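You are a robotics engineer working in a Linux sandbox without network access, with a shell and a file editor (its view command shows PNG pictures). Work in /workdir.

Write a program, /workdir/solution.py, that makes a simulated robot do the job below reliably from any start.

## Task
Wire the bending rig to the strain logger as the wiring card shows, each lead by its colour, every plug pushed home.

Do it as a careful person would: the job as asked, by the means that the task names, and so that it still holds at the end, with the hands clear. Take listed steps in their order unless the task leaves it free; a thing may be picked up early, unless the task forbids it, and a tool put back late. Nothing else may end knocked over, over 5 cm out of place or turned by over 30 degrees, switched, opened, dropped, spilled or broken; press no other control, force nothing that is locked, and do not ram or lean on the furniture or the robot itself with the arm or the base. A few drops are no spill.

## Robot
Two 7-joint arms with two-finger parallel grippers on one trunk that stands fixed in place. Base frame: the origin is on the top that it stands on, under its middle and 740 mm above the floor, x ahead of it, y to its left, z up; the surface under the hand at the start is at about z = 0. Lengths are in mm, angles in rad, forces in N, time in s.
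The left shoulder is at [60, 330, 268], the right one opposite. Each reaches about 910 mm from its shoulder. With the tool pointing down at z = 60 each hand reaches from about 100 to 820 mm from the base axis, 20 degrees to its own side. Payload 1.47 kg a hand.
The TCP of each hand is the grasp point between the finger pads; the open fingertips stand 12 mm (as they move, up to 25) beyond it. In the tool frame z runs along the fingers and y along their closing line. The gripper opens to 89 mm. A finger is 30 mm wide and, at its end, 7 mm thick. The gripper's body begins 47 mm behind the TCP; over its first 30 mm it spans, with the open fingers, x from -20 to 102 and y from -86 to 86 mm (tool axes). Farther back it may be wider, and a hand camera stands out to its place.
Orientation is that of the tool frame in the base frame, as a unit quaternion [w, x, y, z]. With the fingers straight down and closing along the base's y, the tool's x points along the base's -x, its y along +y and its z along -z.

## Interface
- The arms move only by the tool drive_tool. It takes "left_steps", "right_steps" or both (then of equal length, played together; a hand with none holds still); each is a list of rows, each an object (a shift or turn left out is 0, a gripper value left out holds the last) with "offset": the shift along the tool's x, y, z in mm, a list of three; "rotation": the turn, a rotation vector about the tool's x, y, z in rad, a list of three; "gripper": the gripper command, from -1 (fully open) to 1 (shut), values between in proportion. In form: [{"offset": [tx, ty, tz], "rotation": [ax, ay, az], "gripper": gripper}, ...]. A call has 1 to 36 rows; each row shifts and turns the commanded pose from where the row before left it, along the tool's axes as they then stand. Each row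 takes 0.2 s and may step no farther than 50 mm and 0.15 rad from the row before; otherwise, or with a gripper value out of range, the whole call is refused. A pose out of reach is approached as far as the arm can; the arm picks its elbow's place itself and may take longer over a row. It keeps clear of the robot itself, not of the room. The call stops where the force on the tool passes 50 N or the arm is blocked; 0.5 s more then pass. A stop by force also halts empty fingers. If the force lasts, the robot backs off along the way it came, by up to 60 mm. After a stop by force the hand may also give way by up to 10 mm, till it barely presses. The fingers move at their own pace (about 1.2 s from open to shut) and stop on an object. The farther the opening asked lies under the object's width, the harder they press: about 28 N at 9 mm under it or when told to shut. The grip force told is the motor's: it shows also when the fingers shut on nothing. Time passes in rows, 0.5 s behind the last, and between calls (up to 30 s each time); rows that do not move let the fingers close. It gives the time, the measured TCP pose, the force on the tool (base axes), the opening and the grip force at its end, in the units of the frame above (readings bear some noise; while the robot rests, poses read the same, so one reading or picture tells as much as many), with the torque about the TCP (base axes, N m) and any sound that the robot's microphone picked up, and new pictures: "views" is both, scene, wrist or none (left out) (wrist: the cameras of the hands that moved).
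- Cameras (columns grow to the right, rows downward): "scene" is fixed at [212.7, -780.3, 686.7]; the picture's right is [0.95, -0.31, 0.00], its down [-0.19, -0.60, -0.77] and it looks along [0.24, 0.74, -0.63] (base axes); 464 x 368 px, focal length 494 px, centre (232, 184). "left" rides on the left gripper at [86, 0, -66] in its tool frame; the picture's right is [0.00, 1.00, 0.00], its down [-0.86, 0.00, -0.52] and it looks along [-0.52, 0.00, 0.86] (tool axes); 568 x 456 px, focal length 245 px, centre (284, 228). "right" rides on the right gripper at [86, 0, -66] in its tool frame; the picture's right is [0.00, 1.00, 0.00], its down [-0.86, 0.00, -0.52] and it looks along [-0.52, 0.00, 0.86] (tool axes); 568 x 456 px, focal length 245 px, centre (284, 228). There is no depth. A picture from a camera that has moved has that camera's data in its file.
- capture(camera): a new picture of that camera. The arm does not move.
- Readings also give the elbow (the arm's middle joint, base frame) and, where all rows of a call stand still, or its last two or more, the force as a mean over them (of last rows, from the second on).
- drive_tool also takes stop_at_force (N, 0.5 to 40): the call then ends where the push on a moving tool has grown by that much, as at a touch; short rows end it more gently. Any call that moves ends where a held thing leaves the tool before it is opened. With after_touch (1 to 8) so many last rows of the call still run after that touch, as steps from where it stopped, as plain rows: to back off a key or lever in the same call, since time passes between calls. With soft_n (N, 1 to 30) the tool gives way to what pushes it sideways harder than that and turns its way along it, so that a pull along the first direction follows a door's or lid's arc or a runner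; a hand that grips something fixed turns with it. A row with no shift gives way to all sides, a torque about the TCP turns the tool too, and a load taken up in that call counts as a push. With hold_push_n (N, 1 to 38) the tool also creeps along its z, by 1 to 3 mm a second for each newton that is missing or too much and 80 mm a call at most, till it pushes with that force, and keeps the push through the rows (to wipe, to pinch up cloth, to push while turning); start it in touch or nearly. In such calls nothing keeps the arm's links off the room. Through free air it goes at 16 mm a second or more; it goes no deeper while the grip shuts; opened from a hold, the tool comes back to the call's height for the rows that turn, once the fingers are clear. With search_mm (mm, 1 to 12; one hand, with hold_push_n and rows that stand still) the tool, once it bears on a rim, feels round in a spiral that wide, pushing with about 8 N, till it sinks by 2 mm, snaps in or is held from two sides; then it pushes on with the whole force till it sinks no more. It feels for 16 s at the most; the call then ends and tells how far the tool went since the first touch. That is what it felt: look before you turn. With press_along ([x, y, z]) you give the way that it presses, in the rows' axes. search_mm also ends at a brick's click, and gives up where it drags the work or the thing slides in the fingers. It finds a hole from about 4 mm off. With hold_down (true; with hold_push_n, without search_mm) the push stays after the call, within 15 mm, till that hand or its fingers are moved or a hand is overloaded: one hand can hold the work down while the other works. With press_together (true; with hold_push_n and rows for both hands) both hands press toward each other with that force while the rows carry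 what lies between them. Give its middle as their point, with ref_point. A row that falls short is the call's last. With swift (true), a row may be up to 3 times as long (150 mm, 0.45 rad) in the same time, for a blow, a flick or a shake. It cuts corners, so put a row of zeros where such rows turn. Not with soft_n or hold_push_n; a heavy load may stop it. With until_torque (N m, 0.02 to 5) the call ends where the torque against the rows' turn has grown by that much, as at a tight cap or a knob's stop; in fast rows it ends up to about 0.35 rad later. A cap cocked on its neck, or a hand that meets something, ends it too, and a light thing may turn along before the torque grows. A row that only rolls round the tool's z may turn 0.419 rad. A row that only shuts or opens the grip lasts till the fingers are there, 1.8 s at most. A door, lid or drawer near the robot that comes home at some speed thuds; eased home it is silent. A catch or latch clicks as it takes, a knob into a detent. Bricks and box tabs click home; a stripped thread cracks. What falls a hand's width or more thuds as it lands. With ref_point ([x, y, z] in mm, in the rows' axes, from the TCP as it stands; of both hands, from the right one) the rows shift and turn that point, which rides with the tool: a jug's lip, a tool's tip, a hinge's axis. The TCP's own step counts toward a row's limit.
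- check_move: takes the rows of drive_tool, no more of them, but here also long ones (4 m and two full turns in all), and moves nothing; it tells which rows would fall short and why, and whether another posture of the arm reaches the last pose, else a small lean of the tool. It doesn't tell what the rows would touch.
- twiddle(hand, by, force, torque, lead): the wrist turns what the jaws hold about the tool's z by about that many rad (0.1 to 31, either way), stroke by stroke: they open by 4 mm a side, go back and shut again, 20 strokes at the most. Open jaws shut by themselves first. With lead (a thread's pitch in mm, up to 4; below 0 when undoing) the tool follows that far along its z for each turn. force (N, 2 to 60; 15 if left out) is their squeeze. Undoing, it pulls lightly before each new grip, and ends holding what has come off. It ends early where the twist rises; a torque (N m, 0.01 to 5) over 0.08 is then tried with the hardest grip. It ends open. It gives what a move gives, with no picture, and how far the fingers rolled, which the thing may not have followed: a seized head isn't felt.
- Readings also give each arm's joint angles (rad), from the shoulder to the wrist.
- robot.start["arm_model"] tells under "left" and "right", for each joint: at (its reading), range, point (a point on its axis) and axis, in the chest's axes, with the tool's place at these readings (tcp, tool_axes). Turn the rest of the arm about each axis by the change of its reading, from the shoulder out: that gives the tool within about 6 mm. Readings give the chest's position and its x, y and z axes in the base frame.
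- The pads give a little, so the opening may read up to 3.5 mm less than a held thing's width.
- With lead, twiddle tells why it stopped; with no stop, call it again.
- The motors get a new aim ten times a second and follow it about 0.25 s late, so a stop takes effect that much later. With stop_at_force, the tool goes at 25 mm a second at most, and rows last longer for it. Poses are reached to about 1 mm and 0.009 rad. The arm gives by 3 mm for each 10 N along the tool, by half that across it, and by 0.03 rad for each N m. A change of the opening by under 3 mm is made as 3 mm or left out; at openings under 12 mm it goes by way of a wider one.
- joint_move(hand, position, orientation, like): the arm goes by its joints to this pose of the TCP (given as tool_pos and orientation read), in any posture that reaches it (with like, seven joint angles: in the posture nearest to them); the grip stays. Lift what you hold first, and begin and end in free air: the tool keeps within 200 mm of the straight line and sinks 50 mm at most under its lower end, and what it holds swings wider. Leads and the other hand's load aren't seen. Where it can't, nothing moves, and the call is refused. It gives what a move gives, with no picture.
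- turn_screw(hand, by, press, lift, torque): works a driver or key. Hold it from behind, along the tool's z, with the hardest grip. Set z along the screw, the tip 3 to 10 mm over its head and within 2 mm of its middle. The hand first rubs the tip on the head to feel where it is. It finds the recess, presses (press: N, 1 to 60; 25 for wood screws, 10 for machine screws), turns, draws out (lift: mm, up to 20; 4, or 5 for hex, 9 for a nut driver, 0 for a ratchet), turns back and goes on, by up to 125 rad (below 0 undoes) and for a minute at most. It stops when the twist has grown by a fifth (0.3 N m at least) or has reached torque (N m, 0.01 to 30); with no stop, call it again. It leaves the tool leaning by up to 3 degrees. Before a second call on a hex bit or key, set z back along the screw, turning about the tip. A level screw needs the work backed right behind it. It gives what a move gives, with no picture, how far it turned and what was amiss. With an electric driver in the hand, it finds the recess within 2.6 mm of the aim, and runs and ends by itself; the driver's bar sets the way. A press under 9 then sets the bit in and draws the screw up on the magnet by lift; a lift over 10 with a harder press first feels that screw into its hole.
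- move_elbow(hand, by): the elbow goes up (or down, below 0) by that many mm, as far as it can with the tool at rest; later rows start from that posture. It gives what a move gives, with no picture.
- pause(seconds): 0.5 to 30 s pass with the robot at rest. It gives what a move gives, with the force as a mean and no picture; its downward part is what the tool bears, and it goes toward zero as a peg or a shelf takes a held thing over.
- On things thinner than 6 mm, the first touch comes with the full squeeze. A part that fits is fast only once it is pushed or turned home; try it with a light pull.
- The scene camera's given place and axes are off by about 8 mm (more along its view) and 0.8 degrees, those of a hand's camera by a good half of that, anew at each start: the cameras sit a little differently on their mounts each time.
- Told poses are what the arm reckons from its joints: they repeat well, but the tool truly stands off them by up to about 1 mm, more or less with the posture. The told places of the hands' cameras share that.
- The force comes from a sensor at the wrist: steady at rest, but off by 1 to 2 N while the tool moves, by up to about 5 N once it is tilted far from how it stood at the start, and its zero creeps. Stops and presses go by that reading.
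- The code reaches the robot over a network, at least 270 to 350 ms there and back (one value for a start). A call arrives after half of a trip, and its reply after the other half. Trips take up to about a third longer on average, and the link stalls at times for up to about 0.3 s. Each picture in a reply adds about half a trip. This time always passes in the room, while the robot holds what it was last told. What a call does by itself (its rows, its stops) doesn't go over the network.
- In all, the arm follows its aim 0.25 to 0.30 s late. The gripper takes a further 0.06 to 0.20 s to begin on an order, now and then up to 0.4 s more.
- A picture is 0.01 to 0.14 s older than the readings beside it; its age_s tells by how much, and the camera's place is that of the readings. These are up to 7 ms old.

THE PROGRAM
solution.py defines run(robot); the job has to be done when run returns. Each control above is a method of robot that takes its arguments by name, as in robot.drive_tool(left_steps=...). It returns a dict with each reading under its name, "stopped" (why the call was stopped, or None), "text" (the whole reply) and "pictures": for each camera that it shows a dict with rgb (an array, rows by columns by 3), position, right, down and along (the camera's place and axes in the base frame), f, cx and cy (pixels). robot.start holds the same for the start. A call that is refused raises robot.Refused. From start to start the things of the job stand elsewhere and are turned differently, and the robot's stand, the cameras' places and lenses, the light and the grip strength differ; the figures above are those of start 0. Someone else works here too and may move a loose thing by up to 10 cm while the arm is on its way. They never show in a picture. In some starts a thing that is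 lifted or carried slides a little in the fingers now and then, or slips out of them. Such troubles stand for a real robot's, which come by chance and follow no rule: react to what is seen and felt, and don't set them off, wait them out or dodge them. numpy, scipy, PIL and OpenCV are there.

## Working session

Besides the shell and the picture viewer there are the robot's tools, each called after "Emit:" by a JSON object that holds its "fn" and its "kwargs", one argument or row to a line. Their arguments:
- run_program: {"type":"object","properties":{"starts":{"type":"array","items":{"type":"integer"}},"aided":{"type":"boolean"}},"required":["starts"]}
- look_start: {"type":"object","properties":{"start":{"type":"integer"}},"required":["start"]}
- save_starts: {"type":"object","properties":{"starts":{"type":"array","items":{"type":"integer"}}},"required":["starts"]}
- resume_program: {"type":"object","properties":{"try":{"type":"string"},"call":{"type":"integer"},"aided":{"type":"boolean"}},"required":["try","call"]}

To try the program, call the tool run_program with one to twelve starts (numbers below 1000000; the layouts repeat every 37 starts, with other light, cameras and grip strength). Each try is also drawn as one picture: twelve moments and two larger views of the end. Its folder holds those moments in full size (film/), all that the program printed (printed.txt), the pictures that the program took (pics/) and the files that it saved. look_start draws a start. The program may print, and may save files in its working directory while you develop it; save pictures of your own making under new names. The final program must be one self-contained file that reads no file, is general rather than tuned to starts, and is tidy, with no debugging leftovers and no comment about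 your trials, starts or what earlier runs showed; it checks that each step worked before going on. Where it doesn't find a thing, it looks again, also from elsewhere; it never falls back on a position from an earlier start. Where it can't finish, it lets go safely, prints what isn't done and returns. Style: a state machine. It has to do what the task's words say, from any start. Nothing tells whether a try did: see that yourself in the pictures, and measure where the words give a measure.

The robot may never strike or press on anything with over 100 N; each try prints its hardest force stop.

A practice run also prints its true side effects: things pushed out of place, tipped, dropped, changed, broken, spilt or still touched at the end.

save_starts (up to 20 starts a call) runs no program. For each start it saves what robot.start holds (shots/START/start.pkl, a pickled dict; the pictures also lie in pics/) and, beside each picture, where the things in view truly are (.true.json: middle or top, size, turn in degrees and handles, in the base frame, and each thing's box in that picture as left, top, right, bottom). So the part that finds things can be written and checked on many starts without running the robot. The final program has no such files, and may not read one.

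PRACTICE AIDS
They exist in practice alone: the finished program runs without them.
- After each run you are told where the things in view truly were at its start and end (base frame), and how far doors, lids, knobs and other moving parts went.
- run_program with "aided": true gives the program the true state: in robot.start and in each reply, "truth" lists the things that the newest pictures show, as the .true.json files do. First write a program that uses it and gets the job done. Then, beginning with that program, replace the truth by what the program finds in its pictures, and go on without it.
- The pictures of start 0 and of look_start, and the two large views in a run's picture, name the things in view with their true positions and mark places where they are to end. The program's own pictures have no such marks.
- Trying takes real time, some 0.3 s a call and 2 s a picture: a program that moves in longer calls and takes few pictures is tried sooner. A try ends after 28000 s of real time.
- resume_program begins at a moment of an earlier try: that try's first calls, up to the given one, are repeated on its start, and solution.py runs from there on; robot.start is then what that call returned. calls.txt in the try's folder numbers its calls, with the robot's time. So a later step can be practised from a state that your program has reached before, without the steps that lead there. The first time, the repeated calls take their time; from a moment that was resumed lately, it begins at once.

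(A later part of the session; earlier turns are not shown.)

```bash
cd /workdir && wc -l parts/* && cat parts/60_job.py
```

```text
     7 parts/00_about.py
   181 parts/10_geometry.py
   276 parts/20_view.py
   280 parts/30_plugs.py
    97 parts/40_card.py
   378 parts/45_bench.py
   146 parts/50_arms.py
   818 parts/60_job.py
    24 parts/dev_col.py
    49 parts/dev_collect.py
    26 parts/dev_ins.py
    17 parts/dev_ins2.py
    22 parts/dev_reach.py
    43 parts/dev_rec.py
    27 parts/dev_wig.py
  2391 total


# ---------------------------------------------------------------- the job

# Viewpoints of a hand: x, y toward its own side, z, yaw toward its own side and lean in degrees.
SEARCH_POINTS = ((300, 180, 220, 0, 25), (250, 140, 260, 0, 30), (340, 280, 240, 5, 25), (380, 120, 240, 0, 30))
SURVEY_POINTS = ((370, 200, 285, 0, -15), (320, 380, 250, 90, -10), (320, 200, 250, 80, -10), (300, 170, 280, 0, -15))
REST_POINT = (380, 240, 290, 0, 0)
UNWINDING_POINT = (330, 220, 320, 0, 0)
# The same, but x and y count from the middle of the instrument's front.
CALIBRATION_POINTS = ((-110, 0, 170, 0, 20), (-75, 55, 110, -8, 30), (-80, -55, 110, 0, 30), (-110, -10, 125, 60, 15),
                      (-90, -100, 125, 45, 10), (-90, 0, 100, 30, 3), (-70, 20, 110, 0, 4))
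# For the card: how far back and aside from over the logger, z and lean.
CARD_POINTS = ((40, 0, 330, 45), (0, 0, 340, 45), (0, -70, 380, 40), (20, 70, 380, 40), (80, 0, 330, 48),
               (40, -200, 360, 42), (40, -300, 360, 42))
# Where a pin feels for its hole: to the left of and above the place where the hole was seen.
PROBES = ((0, 0), (0, 1.5), (0, -1.5), (1.4, 0), (-1.4, 0), (0, 3), (0, -3), (1.3, 1.7), (-1.3, 1.7), (1.3, -1.7),
          (-1.3, -1.7), (0, 4.5), (0, -4.5), (2.8, 0.8), (-2.8, 0.8), (2.8, -0.8), (-2.8, -0.8))

CRUISE_HEIGHT = 110.0
HAUL_HEIGHT = 85.0
HOIST_HEIGHT = 570.0    # a lead that is held this high hangs clear of the table
PEAK_HEIGHT = 720.0     # and this high, clear of the finished leads
SNAG_FORCE = 9.0
EMPTY_GRIP = 1.2        # fingers that shut farther hold nothing
ENTERED_GAP = 7.5       # a plug that shows less of its pin is in the hole
HOME_GAP = 1.7          # a plug that shows more of its pin is not home
SURE_SCORE = 0.63       # a plug that shows less clearly may be something else
NO_GRASP_RISK = 10.0    # in the units of a grasp's cost: of a plug that can't be taken where it lies
COVERED_RISK = 6.0      # and of one that will come under a finished lead
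MOST_SETBACKS = 20      # for each lead
MOST_INTERRUPTIONS = 20


class State(Enum):
    FIND_INSTRUMENTS = auto()
    READ_CARD = auto()
    SURVEY = auto()
    CHOOSE = auto()
    SHIFT = auto()
    PICK = auto()
    CARRY = auto()
    GIVE_BACK = auto()
    INSERT = auto()
    PRESS_HOME = auto()
    UNPLUG = auto()
    HOIST = auto()
    PUT_DOWN = auto()
    INSPECT = auto()
    RECOVER = auto()
    FINISH = auto()


def viewpoint(hand, x, y, z, yaw, lean, instrument=None):
    side = SIDE[hand]
    if instrument is None:
        return Pose(np.array([x, side * y, z], float), tool_axes(side * deg(yaw), deg(lean)))
    return Pose(instrument.point(x, side * y, z), tool_axes(instrument.yaw + side * deg(yaw), deg(lean)))


class Job:
    """Each state is the method of its name, which returns the next state."""

    def __init__(self, robot):
        self.robot = robot
        self.arms = Arms(robot)
        self.bench = Bench()
        self.chosen = []
        self.held = {}
        self.setbacks = Counter()
        self.awkward = None     # the end whose plug is to be shifted or unplugged
        self.shifts = Counter()  # of each end since the last plug went in
        self.hoisted = None     # the colour of the lead that was last laid out afresh
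        self.interruptions = 0
        self.phantoms = []
        self.second_round = False

    def run(self):
        state = State.FIND_INSTRUMENTS
        while state and self.interruptions <= MOST_INTERRUPTIONS + 5:
            trace('STATE', state.name)
            try:
                state = getattr(self, state.name.lower())()
            except (Interrupted, self.robot.Refused):
                self.interruptions += 1
                state = State.RECOVER
        self.report()

    # ------------------------------------------------------------ getting about

    def route(self, hand, goal, lowest=CRUISE_HEIGHT):
        """Up, across and down to goal, as high as it takes to pass over what stands between."""
        start = self.arms.pose(hand)
        opening, margin = (14, 25) if hand in self.held else (30, 12)
        half_turn = turn((wrist_turn(hand, goal.yaw) - wrist_turn(hand, start.yaw)) / 2 * UP)
        for floor in np.arange(lowest, 330, 15):
            up, over = (pose.at_height(max(pose.pos[2], floor)) for pose in (start, goal))
            half = Pose(up.pos, half_turn @ up.axes).steps_to(Pose(over.pos, half_turn.T @ over.axes), 999, 9, 2)[0]
            if all(self.bench.clearance(pose, opening) > margin
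                   for pose in [up, *up.steps_to(half, 20), *half.steps_to(over, 20)]):
                break
        return [up, half, over, goal]

    def travel(self, goals, openings=None):
        self.arms.move({hand: self.route(hand, goal) for hand, goal in goals.items()}, openings=openings)

    def haul(self, goals, lowest=HAUL_HEIGHT):
        """Travels with a lead: slowly, and no farther if its cord catches."""
        self.arms.move({hand: self.route(hand, goal, lowest) for hand, goal in goals.items()}, stop_at_force=SNAG_FORCE)

    def make_room(self, hand, poses):
        """Takes the other hand aside if it is near where this one will work."""
        other = OTHER[hand]
        needed = max(SIDE[other] * pose.pos[1] for pose in poses) + 300
        if other not in self.held and SIDE[other] * self.arms.pose(other).pos[1] < needed:
            aside = np.clip(needed + 30, 300, 640)
            self.travel({other: viewpoint(other, 420 - 0.3 * aside, aside, 300, 20, 0)})

    def clear_above(self, pose):
        while self.bench.clearance(pose, 30) < 14:
            pose = pose.shifted(5 * UP)
        return pose

    def look_from(self, hand, pose, opening=20):
        self.make_room(hand, [pose])
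        self.travel({hand: self.clear_above(pose)}, {hand: opening})
        return self.arms.look(hand)

    def let_go(self, hand, opening):
        self.held.pop(hand, None)
        self.arms.grip(hand, opening)
        self.arms.withdraw(hand, self.arms.pose(hand).shifted(45 * UP))

    def rise(self, hand):
        """Draws an empty hand slowly up. A cord that has caught on the fingers is given slack till it comes off."""
        arms, low = self.arms, self.arms.pose(hand)
        for opening in (0, 50, 0):
            if low.pos[2] > 220 or not arms.feel(hand, arms.pose(hand).at_height(230), gently=0):
                return
            slack = 40 * unit(arms.force(hand) * FLAT)
            trace('HOOKED', hand, arms.pose(hand).pos, arms.force(hand))
            arms.feel(hand, self.clear_above(arms.pose(hand).shifted(slack).at_height(60)), gently=0, force=SNAG_FORCE)
            arms.grip(hand, opening)

    def untwist(self):
        """Brings the arms, whose hands are high and face ahead, into their best posture."""
        for hand in filter(self.arms.twisted, HANDS):
            with suppress(self.robot.Refused):
                self.arms.unwind(hand, viewpoint(hand, *UNWINDING_POINT))
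                trace('UNWOUND', hand, self.arms.readings[hand + "_joint angles"])

    def work_free(self, hand):
        """Takes an arm that has stuck at a joint's stop a little way to where it can rise again."""
        pose = self.arms.pose(hand)
        outward = 40 * unit(pose.pos * FLAT - [SHOULDER[0], SIDE[hand] * SHOULDER[1], 0])
        for turned, shift in itertools.product(deg([0, 25, -25]), (0, outward)):
            goal = self.clear_above(Pose(pose.pos + shift + 20 * UP, tool_axes(pose.yaw + turned)))
            if self.arms.reaches(hand, [goal, goal.shifted(60 * UP)]):
                self.arms.feel(hand, goal, gently=0, force=SNAG_FORCE)
                trace('worked free', hand, turned, shift, self.arms.readings[hand + "_joint angles"])
                return

    # ------------------------------------------------------------ the instruments and the card

    def find_instruments(self):
        self.untwist()
        greenness = {}
        for hand in HANDS:
            for point in SEARCH_POINTS:
                view = self.look_from(hand, viewpoint(hand, *point), FULL_OPENING)
                places = [place for rings, place in socket_rows(view)
                          if rings.min() > 0.2 and SIDE[hand] * place[1] > 0]
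                if places:
                    self.bench.instruments[hand] = Instrument("logger", places[0])
                    greenness[hand] = front_greenness(view, places[0])
                    break
            else:
                return State.FINISH
        self.bench.instruments[max(greenness, key=greenness.get)].kind = "rig"
        for hand in HANDS:
            self.calibrate_hand(hand)
        return State.READ_CARD

    def calibrate_hand(self, hand):
        """Finds how the hand's camera sits, and where its instrument stands, from several views of the rings."""
        instrument, views, seen, miss = self.bench.instruments[hand], [], [], np.inf
        for point in CALIBRATION_POINTS:
            pose = self.clear_above(viewpoint(hand, *point, instrument))
            if self.arms.reaches(hand, self.route(hand, pose)):
                views.append(self.look_from(hand, pose))
                seen += ring_sightings(views[-1], instrument, range(SOCKETS), 12)
                if seen:
                    self.arms.mounts[hand], instrument.place, miss = calibrate(seen, instrument, self.arms.mounts[hand])
        trace('cal', hand, len(views), len(seen), miss, self.arms.mounts[hand] * [1, 1, 1, 57, 57, 57], instrument.place * [1, 1, 57.3])
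        if len(seen) < 12 or miss > 0.8:
            raise Interrupted("the sockets were not seen well")
        instrument.labels = label_pictures(views, instrument)

    def locate(self, view, instrument):
        free = self.bench.free_sockets(instrument)
        return track(view, instrument, free) or relocate(view, instrument, free)

    def check_instruments(self):
        """Looks for an instrument anew if none of the latest views shows it in its place."""
        for hand, instrument in self.bench.instruments.items():
            if not self.bench.in_place(instrument):
                for point in SEARCH_POINTS:
                    if self.locate(self.look_from(hand, viewpoint(hand, *point), FULL_OPENING), instrument):
                        break
                trace('PIC relocated', hand, instrument.place * [1, 1, 57.3])

    def read_card(self):
        """Reads the card from one place after another till the readings together leave no doubt."""
        instruments = self.bench.instruments
        hand = next(hand for hand in HANDS if instruments[hand].kind == "logger")
        x, y = min(instruments[hand].place[0] + 70, 450), SIDE[hand] * instruments[hand].place[1]
        readings, sureness = [], 0.0
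        for back, aside, z, lean in CARD_POINTS:
            view = self.look_from(hand, viewpoint(hand, x - back, y + aside, z, 0, lean), FULL_OPENING)
            if (reading := card_reading(view, instruments.values())) is not None:
                readings.append(reading)
                sockets, _, leads = zip(*map(best_pairing, np.sum(readings, axis=0)))
                sureness = min(leads)
            trace('PIC card', len(readings), '%.3f' % sureness)
            if sureness > 0.07:
                break
        if sureness < 0.02:
            return State.FINISH
        self.bench.ends = [End(colour, instruments[side], int(pairing[number]), side)
                           for number, colour in enumerate(COLOURS) for side, pairing in zip(instruments, sockets)]
        trace('wiring', [(e.colour[0], e.socket) for e in self.bench.ends], dev_save(self))
        return State.SURVEY

    # ------------------------------------------------------------ finding and choosing plugs

    def open_ends(self):
        return [end for end in self.bench.ends if not end.socketed and self.setbacks[end.colour] < MOST_SETBACKS]

    def survey(self):
        """Looks for the loose plugs from two places, and from further ones while any is missing."""
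        wanted = Counter(end.colour for end in self.open_ends())
        if not wanted:
            return State.INSPECT
        self.bench.views, sighted = [], {colour: [] for colour in wanted}
        for number, point in enumerate(SURVEY_POINTS):
            self.travel({hand: viewpoint(hand, *point) for hand in HANDS}, dict.fromkeys(HANDS, 20))
            for hand in HANDS:
                self.arms.raise_elbow(hand)
                view = self.arms.look(hand)
                trace('PIC survey')
                self.bench.views.append(view)
                for colour in wanted:
                    sighted[colour] += lying_plugs(view, colour, self.bench.solids(), view.pos, 380)
            best = {colour: self.likeliest(sighted[colour])[:count] for colour, count in wanted.items()}
            if number == 0:
                self.untwist()
            elif all(len(plugs) == wanted[colour] and plugs[-1].score > SURE_SCORE for colour, plugs in best.items()):
                break
        self.check_instruments()
        for colour, plugs in best.items():
            ends = [end for end in self.open_ends() if end.colour == colour]
            for end in ends:
                end.plug = max(plugs, key=lambda plug: SIDE[end.hand] * plug.along(60)[1], default=None)
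                if end.plug and len(plugs) < len(ends) and SIDE[end.hand] * end.plug.along(60)[1] < 0:
                    end.plug = None
            trace('seen', colour, [e.plug and (*e.plug.centre[:2].round().astype(int).tolist(), round(e.plug.yaw * 57.3), round(e.plug.score * 100)) for e in ends])
        return State.CHOOSE

    def likeliest(self, plugs):
        """The distinct plugs among these sightings that can be of one lead; those count less where none was found."""
        def credit(plug):
            return plug.score - 0.08 * sum(np.linalg.norm(plug.centre - spot) < 12 for spot in self.phantoms)

        plugs = [plug for plug in plugs if credit(plug) > 0.45 and not self.bench.behind_instruments(plug.centre)]
        plugs = distinct(sorted(plugs, key=credit, reverse=True))
        return [plug for plug in plugs if np.linalg.norm(plug.centre - plugs[0].centre) < LEAD_LENGTH + 25]

    def urgency(self, colour):
        """A lead that is begun, lies on top or near the instruments goes early, one that has given trouble late."""
        ends = self.bench.lead(colour)
        distance = np.mean([self.bench.instrument_distance(end.plug.centre) for end in ends if end.plug])
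        begun = colour == self.hoisted or any(end.socketed for end in ends)
        return 100 * begun - 0.03 * distance - 4 * self.setbacks[colour]
< truncated lines 300-547 >
...ul({hand: grasp.pose.shifted(10 * UP) for hand, grasp in self.held.items()}, lowest=0)
        grasps = list(self.held.values())
        grasp = grasps[self.setbacks[grasps[0].end.colour] % len(grasps)]
        self.note_miss(grasp)
        self.set_down(grasp)
        grasp.end.plug, self.awkward = None, self.bench.partner(grasp.end)
        return State.UNPLUG if self.awkward.socketed else State.CARRY

    def fit_to_insert(self, view, grasp):
        """Whether the right plug is held, with no other cord, and so that the hand can bring it to its seat."""
        seat, colour = grasp.end.seat(), grasp.end.colour
        hand = grasp.pose_for(seat.centre, seat.yaw, grasp.tilt).to_base(gripper_surface(14))
        plug = Plug(view.tool.to_base(grasp.plug.centre), view.tool.axes @ grasp.plug.axis)
        trace('fit', plug_colour(view, plug), fouled(view, colour, plug), self.bench.instrument_distance(hand).min())
        caught = grasp.end.fouls < 3 and fouled(view, colour, plug)     # what shows every time is a reflection
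        grasp.end.fouls += caught
        return (plug_colour(view, plug) == colour and not caught
                and grasp.plug.centre[2] < FINGERTIP + 0.5 and self.bench.instrument_distance(hand).min() > -6)

    def gap(self, grasp):
        """How far the tip of a held plug's pin is from where it will be when the plug is home."""
        tip = self.arms.pose(grasp.hand).to_base(grasp.plug.along(PIN_TIP))
        return grasp.end.gap(tip) + PIN_TIP

    def enter_hole(self, grasp):
        """Feels for the hole with the pin, where it should be and then round about; True if the pin is in."""
        arms, hand, instrument = self.arms, grasp.hand, grasp.end.instrument
        arms.move({hand: [self.before_socket(grasp, 14).at_height(arms.pose(hand).pos[2] - 10),
                          self.before_socket(grasp, 7)]}, 10)
        for left, up in PROBES[:5 + 6 * grasp.tries]:
            offset = left * leftward(instrument.yaw) + up * UP
            arms.move({hand: [self.before_socket(grasp, 4).shifted(offset)]})
            arms.feel(hand, self.before_socket(grasp, BARREL_END - PIN_TIP).shifted(offset), gently=20, force=6)
            gap = self.gap(grasp)
            trace('feel', (left, up), gap, arms.force(hand))
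            if gap > ENTERED_GAP and "snap" not in arms.heard:
                gap -= arms.push(hand, instrument.inward, most=9.5, room=gap - ENTERED_GAP)[1]
            if self.lost(grasp):
                return False
            if gap < ENTERED_GAP or "snap" in arms.heard:
                return True
            trace('RIM', gap)
            arms.move({hand: [arms.pose(hand).shifted((self.gap(grasp) - 20) * instrument.inward)]}, 3)
        return False

    def insert(self):
        """Checks the socket's place and the hold on the plug, feels the pin into the hole and pushes it home."""
        arms = self.arms
        self.forget_lost()
        if not self.held:
            return State.CARRY
        hand, grasp = next(iter(self.held.items()))
        end, view = grasp.end, arms.look(hand)
        expected = end.seat().centre
        located = self.locate(view, end.instrument)
        seen = held_plug(view, grasp.taken)
        trace('PIC held', end.colour, hand, 'track', located, end.seat().centre - expected, 'hold', grasp.taken.centre, 'seen', seen.centre, np.degrees(np.arcsin(seen.axis[2])), seen.score, 'gap', arms.opening(hand), dev_hold(end.colour, arms.pose(hand)))
        grasp.plug = seen if seen.score > 0.38 and grasp.tries % 2 == 0 else grasp.taken
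        if np.linalg.norm(end.seat().centre - expected) > 8:
            return State.CARRY
        if not self.fit_to_insert(view, grasp):
            self.setbacks[end.colour] += 1
            return State.PUT_DOWN
        arms.heard = ""
        if not (located and self.enter_hole(grasp)):
            self.setbacks[end.colour] += 1
            grasp.tries += 1
            return State.CARRY if grasp.tries < 3 else State.PUT_DOWN
        if "snap" not in arms.heard:
            arms.push(hand, end.instrument.inward, most=22, room=np.clip(self.gap(grasp), 3, 10) + 0.5)
        end.socketed, end.home, end.plug = True, "snap" in arms.heard, None
        self.shifts.clear()
        trace('INSERTED', end.colour, end.hand, end.home, arms.force(hand))
        self.let_go(hand, 26)
        return State.CARRY

    def look_at_socket(self, end, aside=0):
        """A view from above the socket; None if the instrument is not to be found in it."""
        left = end.instrument.socket_offset(end.socket) + aside
        outward = max(15 - np.degrees(wrist_room(end.hand, end.seat(), 0)), 0)
        pose = viewpoint(end.hand, -20, SIDE[end.hand] * left + outward, 140, outward, 0, end.instrument)
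        view = self.look_from(end.hand, pose, 70)
        return view if self.locate(view, end.instrument) else None

    def press_home(self):
        """Presses a plug that did not snap in from behind, where it can't slide through the fingers."""
        end = self.unfinished()[0]
        self.setbacks[end.colour] += 2
        plug = self.look_at_plug(end)
        if not plug:
            return State.CARRY
        gap = end.gap(plug.centre)
        if end.presses >= 2 and gap > HOME_GAP:
            self.awkward = end
            return State.UNPLUG
        end.presses += 1
        if self.grip_socketed(end, plug, BOOT_GRIP_POINT) > 5:
            force, _ = self.push_steadied(end, plug.axis, most=37, room=gap + 5)
            end.home = "snap" in self.arms.heard or force > 30 and gap < HOME_GAP
            trace('PRESSED', end.colour, end.hand, end.home, force)
        self.let_go(end.hand, 24)
        return State.CARRY

    def unplug(self):
        """Draws a plug out again: one that will not go home, or one whose lead's other plug is out of reach."""
        arms, end = self.arms, self.awkward
        hand, end.presses = end.hand, 0
        plug = self.look_at_plug(end)
        if not plug:
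            return State.CARRY
        if self.grip_socketed(end, plug, GRIP_POINT) > 11:
            pose = arms.pose(hand)
            self.hold(Grasp(end, "barrel", hand, pose, 26, 0, tilt=0.0), plug)
            if self.push_steadied(end, -plug.axis, most=30, room=16)[1] > 14:
                end.socketed = end.home = False
                arms.withdraw(hand, pose.shifted(-30 * plug.axis))
                trace('UNPLUGGED', end.colour, hand, arms.opening(hand))
                return State.PUT_DOWN if self.bench.partner(end).socketed else State.HOIST
        self.let_go(hand, 24)
        return State.CARRY

    def look_at_plug(self, end):
        """The plug in that end's socket. If there is none to be seen, that is looked into."""
        view = self.look_at_socket(end)
        plug = view and socketed_plug(view, end.colour, end.seat())
        trace('PIC press', end.colour, end.hand, plug and end.gap(plug.centre))
        if not plug:
            self.judge(end)
        return plug

    def grip_socketed(self, end, plug, grip_point):
        """Shuts the fingers on a plug in its socket and returns their opening; 0 if they did not get there."""
        axes = tool_axes(plug.yaw, GRIP_LEAN, self.bench.tilts(end, end.hand)[0])
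        pose = Pose.placing(grip_point, plug.centre, axes)
        self.travel({end.hand: pose.shifted(40 * UP - 3 * plug.axis)}, {end.hand: 24})
        if self.arms.feel(end.hand, pose, gently=0, force=6):
            return 0
        opening = self.arms.grip(end.hand, 0)
        end.socketed = opening > EMPTY_GRIP
        return opening

    def push_steadied(self, end, way, most, room):
        """Pushes or pulls a socketed plug while the other hand keeps the light logger from sliding."""
        other = OTHER[end.hand]
        clear = end.instrument.kind == "logger" and self.steady(other, end)
        self.arms.heard = ""
        outcome = self.arms.push(end.hand, way, most, room)
        if clear:
            self.arms.withdraw(other, clear)
        return outcome

    def steady(self, hand, end):
        """Holds the logger down near that end's socket. Returns the pose to withdraw to, or None."""
        logger, side = end.instrument, SIDE[hand]
        axes = tool_axes(logger.yaw + side * np.pi / 2, deg(-38))
        for aside, depth in ((55, 65), (80, 75), (110, 85)):
            left = np.clip(logger.socket_offset(end.socket) + side * aside, -125, 125)
            pose = Pose.placing(np.array([-15, 0, FINGERTIP]), logger.point(depth, left, LOGGER_HEIGHT), axes)
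            near, clear = pose.shifted(15 * UP), pose.shifted(15 * UP - 90 * axes[:, 2])
            way = [*self.route(hand, clear), near]
            if self.arms.reaches(hand, [*way, pose]):
                self.arms.move({hand: way}, 25, {hand: 25})
                if self.arms.feel(hand, pose.shifted(-8 * UP), gently=20):
                    self.arms.hold_down(hand, 25)
                trace('STEADY', aside, self.arms.pose(hand).pos - pose.pos, self.arms.force(hand))
                return clear
        trace('NO STEADY')
        return None

    def hoist(self):
        """Lifts a lead by one plug till the other hangs clear of all that it lay among, and lays it out afresh."""
        hand, grasp = next(iter(self.held.items()))
        grasp.end, far = sorted(self.bench.lead(grasp.end.colour), key=lambda end: end.hand != hand)
        self.setbacks[far.colour] += 2
        self.hoisted, far.plug, side = far.colour, None, SIDE[hand]
        self.shifts.clear()
        spots = np.array([(x, -side * 50, PLUG_RADIUS) for x in range(140, 281, 10)])
        x = spots[np.argmin(self.bench.place_costs(far, spots, np.full(len(spots), -side * np.pi / 2))
                            + self.bench.dangers(far, spots)), 0]
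        top, peak = viewpoint(hand, x, 50, HOIST_HEIGHT, 90, 0), viewpoint(hand, x, 10, PEAK_HEIGHT, 90, -45)
        self.make_room(hand, [top])
        with suppress(Interrupted):
            self.haul({hand: top})
            if self.arms.reaches(hand, [peak, top]):
                self.haul({hand: peak})
                trace('PIC peak', hand, self.arms.pose(hand).pos, self.arms.force(hand), self.arms.call("capture", camera="scene") and '')
                self.haul({hand: top})
        trace('PIC hoisted', hand, self.arms.pose(hand).pos, self.arms.force(hand), self.arms.call("capture", camera="scene") and '')
        self.haul_to_free_place(grasp, np.array([290, side * 430, 0]))
        self.set_down(grasp)
        return State.CARRY

    def put_down(self):
        """Lays one held plug in a free place, to be taken afresh."""
        self.forget_lost()
        if self.held:
            grasp = next(iter(self.held.values()))
            try:
                if grasp.tilt is not None:
                    self.haul_to_free_place(grasp, grasp.end.seat().along(-120))
                    self.note_miss(grasp)
            finally:
                self.set_down(grasp)
        return State.CARRY

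    def haul_to_free_place(self, grasp, near):
        """Brings a held plug over the best place about that point, with its pin toward the hand's side."""
        yaw = SIDE[grasp.hand] * deg(75)
        grasp.end.plug = Plug(near * FLAT + PLUG_RADIUS * UP, heading(yaw))
        grasp.pose = grasp.pose_for(grasp.end.plug.centre, yaw)
        grasp.pose = grasp.pose.shifted(self.bench.best_shift(grasp, grasp.end)[0])
        goal = self.clear_above(grasp.pose.shifted(55 * UP))
        self.make_room(grasp.hand, [goal])
        self.haul({grasp.hand: goal})

    def recover(self):
        """After a move that went wrong: frees the wrists, has what is held laid down and draws the hands up."""
        for hand in HANDS:
            if hand not in self.held:
                self.arms.grip(hand, max(self.arms.opening(hand), 24))
            if self.arms.at_stop(hand):
                self.work_free(hand)
        if self.held:
            return State.PUT_DOWN
        for hand in HANDS:
            self.rise(hand)
            pose = self.arms.pose(hand)
            self.arms.feel(hand, pose.shifted(60 * unit(viewpoint(hand, *REST_POINT).pos - pose.pos)), gently=0)
        if self.interruptions > MOST_INTERRUPTIONS:
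            return State.FINISH
        return State.CARRY if self.bench.ends else State.FIND_INSTRUMENTS

    # ------------------------------------------------------------ the end

    def inspect(self):
        """Looks at every socket, more closely if it is not as believed, and takes up again what is amiss."""
        for hand in HANDS:
            ends = sorted((end for end in self.bench.ends if end.hand == hand), key=lambda end: end.socket)
            for group in (ends[:3], ends[3:]):
                view = self.look_at_socket(group[1])
                trace('PIC inspect', hand, bool(view))
                for end in group:
                    if not self.as_believed(view, end):
                        self.judge(end)
        if not (self.unfinished() or self.open_ends() or self.second_round):
            self.begin_second_round()
        if self.unfinished():
            return State.PRESS_HOME
        return self.after_setback(self.open_ends()[0].colour) if self.open_ends() else State.FINISH

    def begin_second_round(self):
        """Gives the leads that were given up one more chance, now that the others are done."""
        self.second_round = True
        self.setbacks = Counter(dict.fromkeys(COLOURS, 3))
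        self.shifts.clear()
        trace('second round', [(e.colour, e.hand) for e in self.bench.ends if not e.home])

    @staticmethod
    def as_believed(view, end):
        plug = view and socketed_plug(view, end.colour, end.seat())
        trace('  seat', end.colour, end.home, plug and end.gap(plug.centre), plug and plug.score)
        return end.home and end.gap(plug.centre) < HOME_GAP if plug else not end.socketed

    def judge(self, end):
        """Settles by closer looks whether a doubtful plug is home, only started or not in its socket."""
        views = list(filter(None, (self.look_at_socket(end, aside) for aside in (-12, 12))))
        gaps = [end.gap(plug.centre) for view in views if (plug := socketed_plug(view, end.colour, end.seat()))]
        trace('judge', end.colour, end.hand, len(views), gaps)
        if views:
            end.socketed = bool(gaps)
            end.home = end.home and end.socketed and np.mean(gaps) < HOME_GAP

    def finish(self):
        if self.bench.instruments:
            self.travel({hand: viewpoint(hand, *REST_POINT) for hand in HANDS})
        return None

    def report(self):
        if not self.bench.ends:
            print("Not done: no lead is plugged in, as the instruments or the wiring card could not be made out.")
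        for end in self.bench.ends:
            if not end.home:
                print(f"Not done: the {end.colour} lead is not home in the {end.instrument.kind}'s "
                      f"socket {end.socket + 1} from the left.")


def run(robot):
    Job(robot).run()
```

```bash
cd /workdir && sed -n 296,552p parts/60_job.py
```

```text
        grasps = list(filter(None, options.values()))
        for end, grasp in options.items():
            trace('choose', end.colour, end.hand, grasp and (grasp.hand, grasp.opening, round(float(grasp.cost), 2)), bench.instrument_distance(end.plug.centre))
            if not grasp:
                end.bad_places.append(end.plug.centre)
            if self.shifts[end] < (4 if grasps else 9) and self.plan_shift(end, grasp.cost if grasp else NO_GRASP_RISK):
                return State.SHIFT
        untaken = [end for end in bench.lead(first) if not end.socketed and not options.get(end)]
        if not grasps or any(not self.shifts[end] for end in untaken) and self.setbacks[first] < 3:
            return self.after_setback(first)
        in_the_way = (end for end in lying[len(options):] if self.shifts[end] < 3 and bench.covered(end, first))
        if not untaken and any(self.plan_shift(end, COVERED_RISK) for end in in_the_way):
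            return State.SHIFT
        for end in untaken:
            end.plug = None     # its lead is hoisted by the other plug
        apart = sum(SIDE[grasp.hand] * grasp.pose.pos[1] for grasp in grasps)
        self.chosen = grasps if apart > 280 and all(grasp.hand == grasp.end.hand for grasp in grasps) else grasps[:1]
        return State.PICK

    def after_setback(self, colour):
        """A plug of that lead can't be had. It is sought again; then the other plug is drawn out to hoist it by."""
        self.setbacks[colour] += 3
        self.hoisted = None
        self.awkward = next((end for end in self.bench.lead(colour) if end.socketed), None)
        return State.UNPLUG if self.awkward and 6 <= self.setbacks[colour] <= 15 else State.SURVEY

    def hover(self, grasp):
        return self.clear_above(grasp.pose.shifted(70 * UP))

    def first_in_reach(self, grasps):
        """The best grasp that the arm gets to. Doubtful ones count only once the lead has given trouble."""
        return next((grasp for grasp in grasps[:8] if grasp.cost < max(self.setbacks[grasp.end.colour] - 5, 4.5)
                     and self.arms.reaches(grasp.hand, [*self.route(grasp.hand, self.hover(grasp)), grasp.pose])), None)

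    def plan_shift(self, end, risk):
        """Chooses a grasp on a plug, its cord or the lead's other plug to move it by, if that lessens its risk."""
        bench, partner = self.bench, self.bench.partner(end)
        if risk < 1 + self.shifts[end]:
            return False
        choices = [bench.end_grasps(end)]
        if end.plug.score > SURE_SCORE:
            choices += [bench.cord_grasps(end), bench.end_grasps(partner) if partner.plug else []]
        awkwardness, profits = bench.awkwardness(end), {}
        for grasp in filter(None, map(self.first_in_reach, choices)):
            unexplained = max(4 * risk - awkwardness, 0) * (grasp.end is end)
            share = (bench.best_shift(grasp, end)[1] + unexplained - 4) / max(awkwardness, 4 * risk)
            profits[grasp] = risk * min(share, 1) - (grasp.cost - 1) - (grasp.end is partner) - 0.3 * self.shifts[end]
        trace('shift options', end.colour, end.hand, round(float(awkwardness)), [(g.kind, g.end.hand[0], g.hand[0], round(float(g.cost), 1), round(float(c), 1)) for g, c in profits.items()])
        best = max(profits, key=profits.get, default=None)
        self.awkward, self.chosen = end, [best]
        return bool(best) and profits[best] > min(10 - self.setbacks[end.colour], 0) * (risk == NO_GRASP_RISK)

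    # ------------------------------------------------------------ taking hold

    def approach(self):
        if len(self.chosen) == 1:
            self.make_room(self.chosen[0].hand, [self.chosen[0].pose])
        self.travel({grasp.hand: self.hover(grasp) for grasp in self.chosen},
                    {grasp.hand: grasp.opening for grasp in self.chosen})

    def look_closer(self, grasp):
        """The grasp, corrected by a look from just above; None if the plug is not there any more."""
        end, view = grasp.end, self.arms.look(grasp.hand)
        other = self.bench.partner(end).plug
        plugs = [plug for plug in lying_plugs(view, end.colour, self.bench.solids(), end.plug.centre, 50)
                 if plug.score > 0.42 and not (other and np.linalg.norm(plug.centre - other.centre) < 12)]
        trace('PIC close', end.colour, grasp.hand, [((p.centre - end.plug.centre)[:2], round(wrap(p.yaw - end.plug.yaw) * 57), round(p.score * 100)) for p in plugs[:2]])
        if not plugs:
            self.phantoms.append(end.plug.centre)
            return None
        end.plug = max(plugs, key=lambda plug: plug.score - 0.004 * np.linalg.norm(plug.along(15) - end.plug.along(15)))
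        self.bench.views.append(view)
        options = self.bench.barrel_grasps(end) if grasp.kind == "barrel" else self.bench.end_grasps(end)
        leeway = deg(40 if grasp.kind == "barrel" else 12)  # a tilted plug seems turned, and its ends give no hold
        return next((option for option in options if option.hand == grasp.hand
                     and abs(wrap(option.pose.yaw - grasp.pose.yaw)) < leeway), None)

    def take(self, grasp):
        """Feels its way down and shuts the fingers; True if they then hold what they should, just off the table."""
        arms, hand, width = self.arms, grasp.hand, GRIP_WIDTH[grasp.kind]
        arms.move({hand: [self.hover(grasp)]}, 15, {hand: grasp.opening})
        touched = arms.feel(hand, grasp.pose.shifted(-4 * UP), gently=14)
        trace('down', grasp.end.colour, hand, grasp.kind, 'cost', grasp.cost, 'touched', touched, 'off', arms.pose(hand).pos - grasp.pose.pos, arms.force(hand))
        if arms.pose(hand).pos[2] - grasp.pose.pos[2] < {"barrel": 4.0, "ends": 7.0, "cord": 2.0}[grasp.kind]:
            arms.move({hand: [arms.pose(hand).shifted(0.8 * touched * UP)]})
            gap = arms.grip(hand, width - 4 if grasp.kind == "ends" else 0)
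            trace('gap', gap, arms.force(hand), arms.pose(hand).pos[2])
            if grasp.kind != "cord" and gap < width - 3:
                self.phantoms.append(grasp.end.plug.centre)
            elif EMPTY_GRIP < gap < width + 1.3:
                self.hold(grasp, grasp.end.plug)
                arms.move({hand: [grasp.pose.shifted(7 * UP)]}, 4)
                return True
        self.let_go(hand, grasp.opening)
        self.rise(hand)
        return False

    def hold(self, grasp, plug):
        """Notes that the hand, where it stands, has taken hold of that plug."""
        pose = grasp.pose = self.arms.pose(grasp.hand)
        grasp.plug = grasp.taken = Plug(pose.to_tool(plug.centre) * [1, 0, 1], unit(plug.axis @ pose.axes * [1, 0, 1]))
        self.held[grasp.hand] = grasp

    def note_miss(self, grasp):
        self.bench.missed.append(grasp)
        self.setbacks[grasp.end.colour] += 1

    def count_shift(self):
        self.shifts[self.awkward] += 1
        self.setbacks[self.awkward.colour] += self.shifts[self.awkward] > 3

    def shift(self):
        """Moves a plug that can't be taken by its barrel, or would be in the way, to a better place."""
        self.approach()
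        arms, grasp = self.arms, self.chosen[0]
        hand = grasp.hand
        if grasp.kind == "ends":
            grasp = self.look_closer(grasp)
        if not grasp or not self.take(grasp):
            self.note_miss(self.chosen[0])
            return State.SURVEY
        self.count_shift()
        move = self.bench.best_shift(grasp, self.awkward)[0]
        lift = (55 if self.bench.crosses_arch(grasp, move) else 14) * UP
        trace('shift by', move, 'from', grasp.pose.pos, 'lift', lift[2])
        self.make_room(hand, [grasp.pose.shifted(move)])
        way = [grasp.pose.shifted(stage + lift) for stage in (0, *detours(grasp, move))]
        if arms.drive(arms.rows({hand: way}, 5), stop_at_force=6):
            trace('CAUGHT', arms.pose(hand).pos, arms.force(hand))
            self.note_miss(grasp)
            arms.move({hand: arms.pose(hand).steps_to(grasp.pose.shifted(7 * UP), 30)[:1]}, 10)
        self.set_down(grasp)
        return State.SURVEY

    def set_down(self, grasp):
        """Lowers what is held straight to the table and leaves it there."""
        self.arms.feel(grasp.hand, self.arms.pose(grasp.hand).at_height(grasp.pose.pos[2] + 1), gently=8)
        self.let_go(grasp.hand, grasp.opening)
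        self.rise(grasp.hand)

    def pick(self):
        """Takes both plugs of a lead before lifting either, so that neither is dragged about."""
        self.approach()
        for planned in self.chosen:
            grasp = self.look_closer(planned)
            if not grasp or not self.take(grasp):
                self.note_miss(planned)
                for other in list(self.held.values()):
                    self.set_down(other)
                return State.SURVEY
        with suppress(Slipped):
            self.draw_clear()
        return State.CARRY

    def draw_clear(self):
        """Backs the held plugs' pins from under any cord, lifts them and brings them in front of the instruments."""
        ways = {}
        for hand, grasp in self.held.items():
            instrument, pose = grasp.end.instrument, self.arms.pose(hand)
            backed = pose.shifted(-22 * heading(pose.yaw))
            if self.bench.clearance(backed, 14) > 4 and self.arms.reaches(hand, [backed]):
                pose = backed
            out = -max(instrument.local(pose.pos)[0] + 55, 0) * instrument.inward
            ways[hand] = [pose, pose.shifted(40 * UP), pose.shifted(40 * UP + out)]
        self.arms.move(ways, stop_at_force=SNAG_FORCE)

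    # ------------------------------------------------------------ plugging in

    def lost(self, grasp):
        return self.arms.opening(grasp.hand) < GRIP_WIDTH[grasp.kind] - 3

    def forget_lost(self):
        for hand, grasp in list(self.held.items()):
            if self.lost(grasp):
                trace('LOST', hand, grasp.end.colour, self.arms.opening(hand))
                self.note_miss(grasp)
                grasp.end.plug = None
                self.let_go(hand, 26)

    def before_socket(self, grasp, distance):
        seat = grasp.end.seat()
        return grasp.pose_for(seat.along(BARREL_END - PIN_TIP - distance), seat.yaw, grasp.tilt)

    def over_socket(self, grasp):
        """Where a held plug waits and is looked at; on every other try nearer the instrument's middle."""
        instrument = grasp.end.instrument
        aside = -55 * (grasp.tries % 2) * np.sign(instrument.socket_offset(grasp.end.socket)) * leftward(instrument.yaw)
        return self.clear_above(self.before_socket(grasp, 30).shifted(aside).at_height(CRUISE_HEIGHT))

    def choose_tilt(self, grasp):
        """Takes the best tilt with which the arm gets to the socket and away again."""
        tilts = self.bench.tilts(grasp.end, grasp.hand)
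        for grasp.tilt in [*tilts[:3], tilts[0]]:
            home = self.before_socket(grasp, BARREL_END - PIN_TIP)
            way = [*self.route(grasp.hand, self.over_socket(grasp)), home, home.shifted(60 * UP)]
            if self.arms.reaches(grasp.hand, way):
                break
        trace('tilt', grasp.end.colour, grasp.hand, np.degrees(grasp.tilt), np.degrees(tilts[:3]))

    def unfinished(self):
        """The plugs that are in their sockets but not home."""
        return [end for end in self.bench.ends
                if end.socketed and not end.home and self.setbacks[end.colour] < MOST_SETBACKS + 4]

    def carry(self):
        """Brings what is held over its socket; a second hand waits aside if the sockets are close."""
        self.forget_lost()
        if not self.held:
            return State.PRESS_HOME if self.unfinished() else State.SURVEY
        for grasp in self.held.values():
            partner = self.bench.partner(grasp.end)
            if not (partner.socketed or partner.plug):
                return State.HOIST
            if grasp.tilt is None:
                self.choose_tilt(grasp)
        goals = {hand: self.over_socket(grasp) for hand, grasp in self.held.items()}
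        first = next(iter(goals))
        if len(goals) == 2:
            second = goals[OTHER[first]]
            lacking = max(250 - (goals["left"].pos - goals["right"].pos)[1], 0)
            goals[OTHER[first]] = self.clear_above(second.shifted(-SIDE[first] * lacking * leftward(second.yaw)))
        else:
            self.make_room(first, goals.values())
        try:
            self.haul(goals)
        except Slipped:
            self.interruptions += 1
            return State.CARRY
        except Interrupted:
            trace('SNAG', [self.arms.force(h) for h in goals], [self.arms.pose(h).pos for h in goals])
            return State.GIVE_BACK
        return State.INSERT

    def give_back(self):
        """Lays one plug of a lead that has caught back where it was taken, to draw the lead out by the other."""
        self.haul({hand: grasp.pose.shifted(10 * UP) for hand, grasp in self.held.items()}, lowest=0)
        grasps = list(self.held.values())
        grasp = grasps[self.setbacks[grasps[0].end.colour] % len(grasps)]
        self.note_miss(grasp)
        self.set_down(grasp)
        grasp.end.plug, self.awkward = None, self.bench.partner(grasp.end)
        return State.UNPLUG if self.awkward.socketed else State.CARRY

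    def fit_to_insert(self, view, grasp):
        """Whether the right plug is held, with no other cord, and so that the hand can bring it to its seat."""
        seat, colour = grasp.end.seat(), grasp.end.colour
        hand = grasp.pose_for(seat.centre, seat.yaw, grasp.tilt).to_base(gripper_surface(14))
        plug = Plug(view.tool.to_base(grasp.plug.centre), view.tool.axes @ grasp.plug.axis)
        trace('fit', plug_colour(view, plug), fouled(view, colour, plug), self.bench.instrument_distance(hand).min())
        caught = grasp.end.fouls < 3 and fouled(view, colour, plug)     # what shows every time is a reflection
        grasp.end.fouls += caught
        return (plug_colour(view, plug) == colour and not caught
                and grasp.plug.centre[2] < FINGERTIP + 0.5 and self.bench.instrument_distance(hand).min() > -6)

    def gap(self, grasp):
        """How far the tip of a held plug's pin is from where it will be when the plug is home."""
        tip = self.arms.pose(grasp.hand).to_base(grasp.plug.along(PIN_TIP))
```

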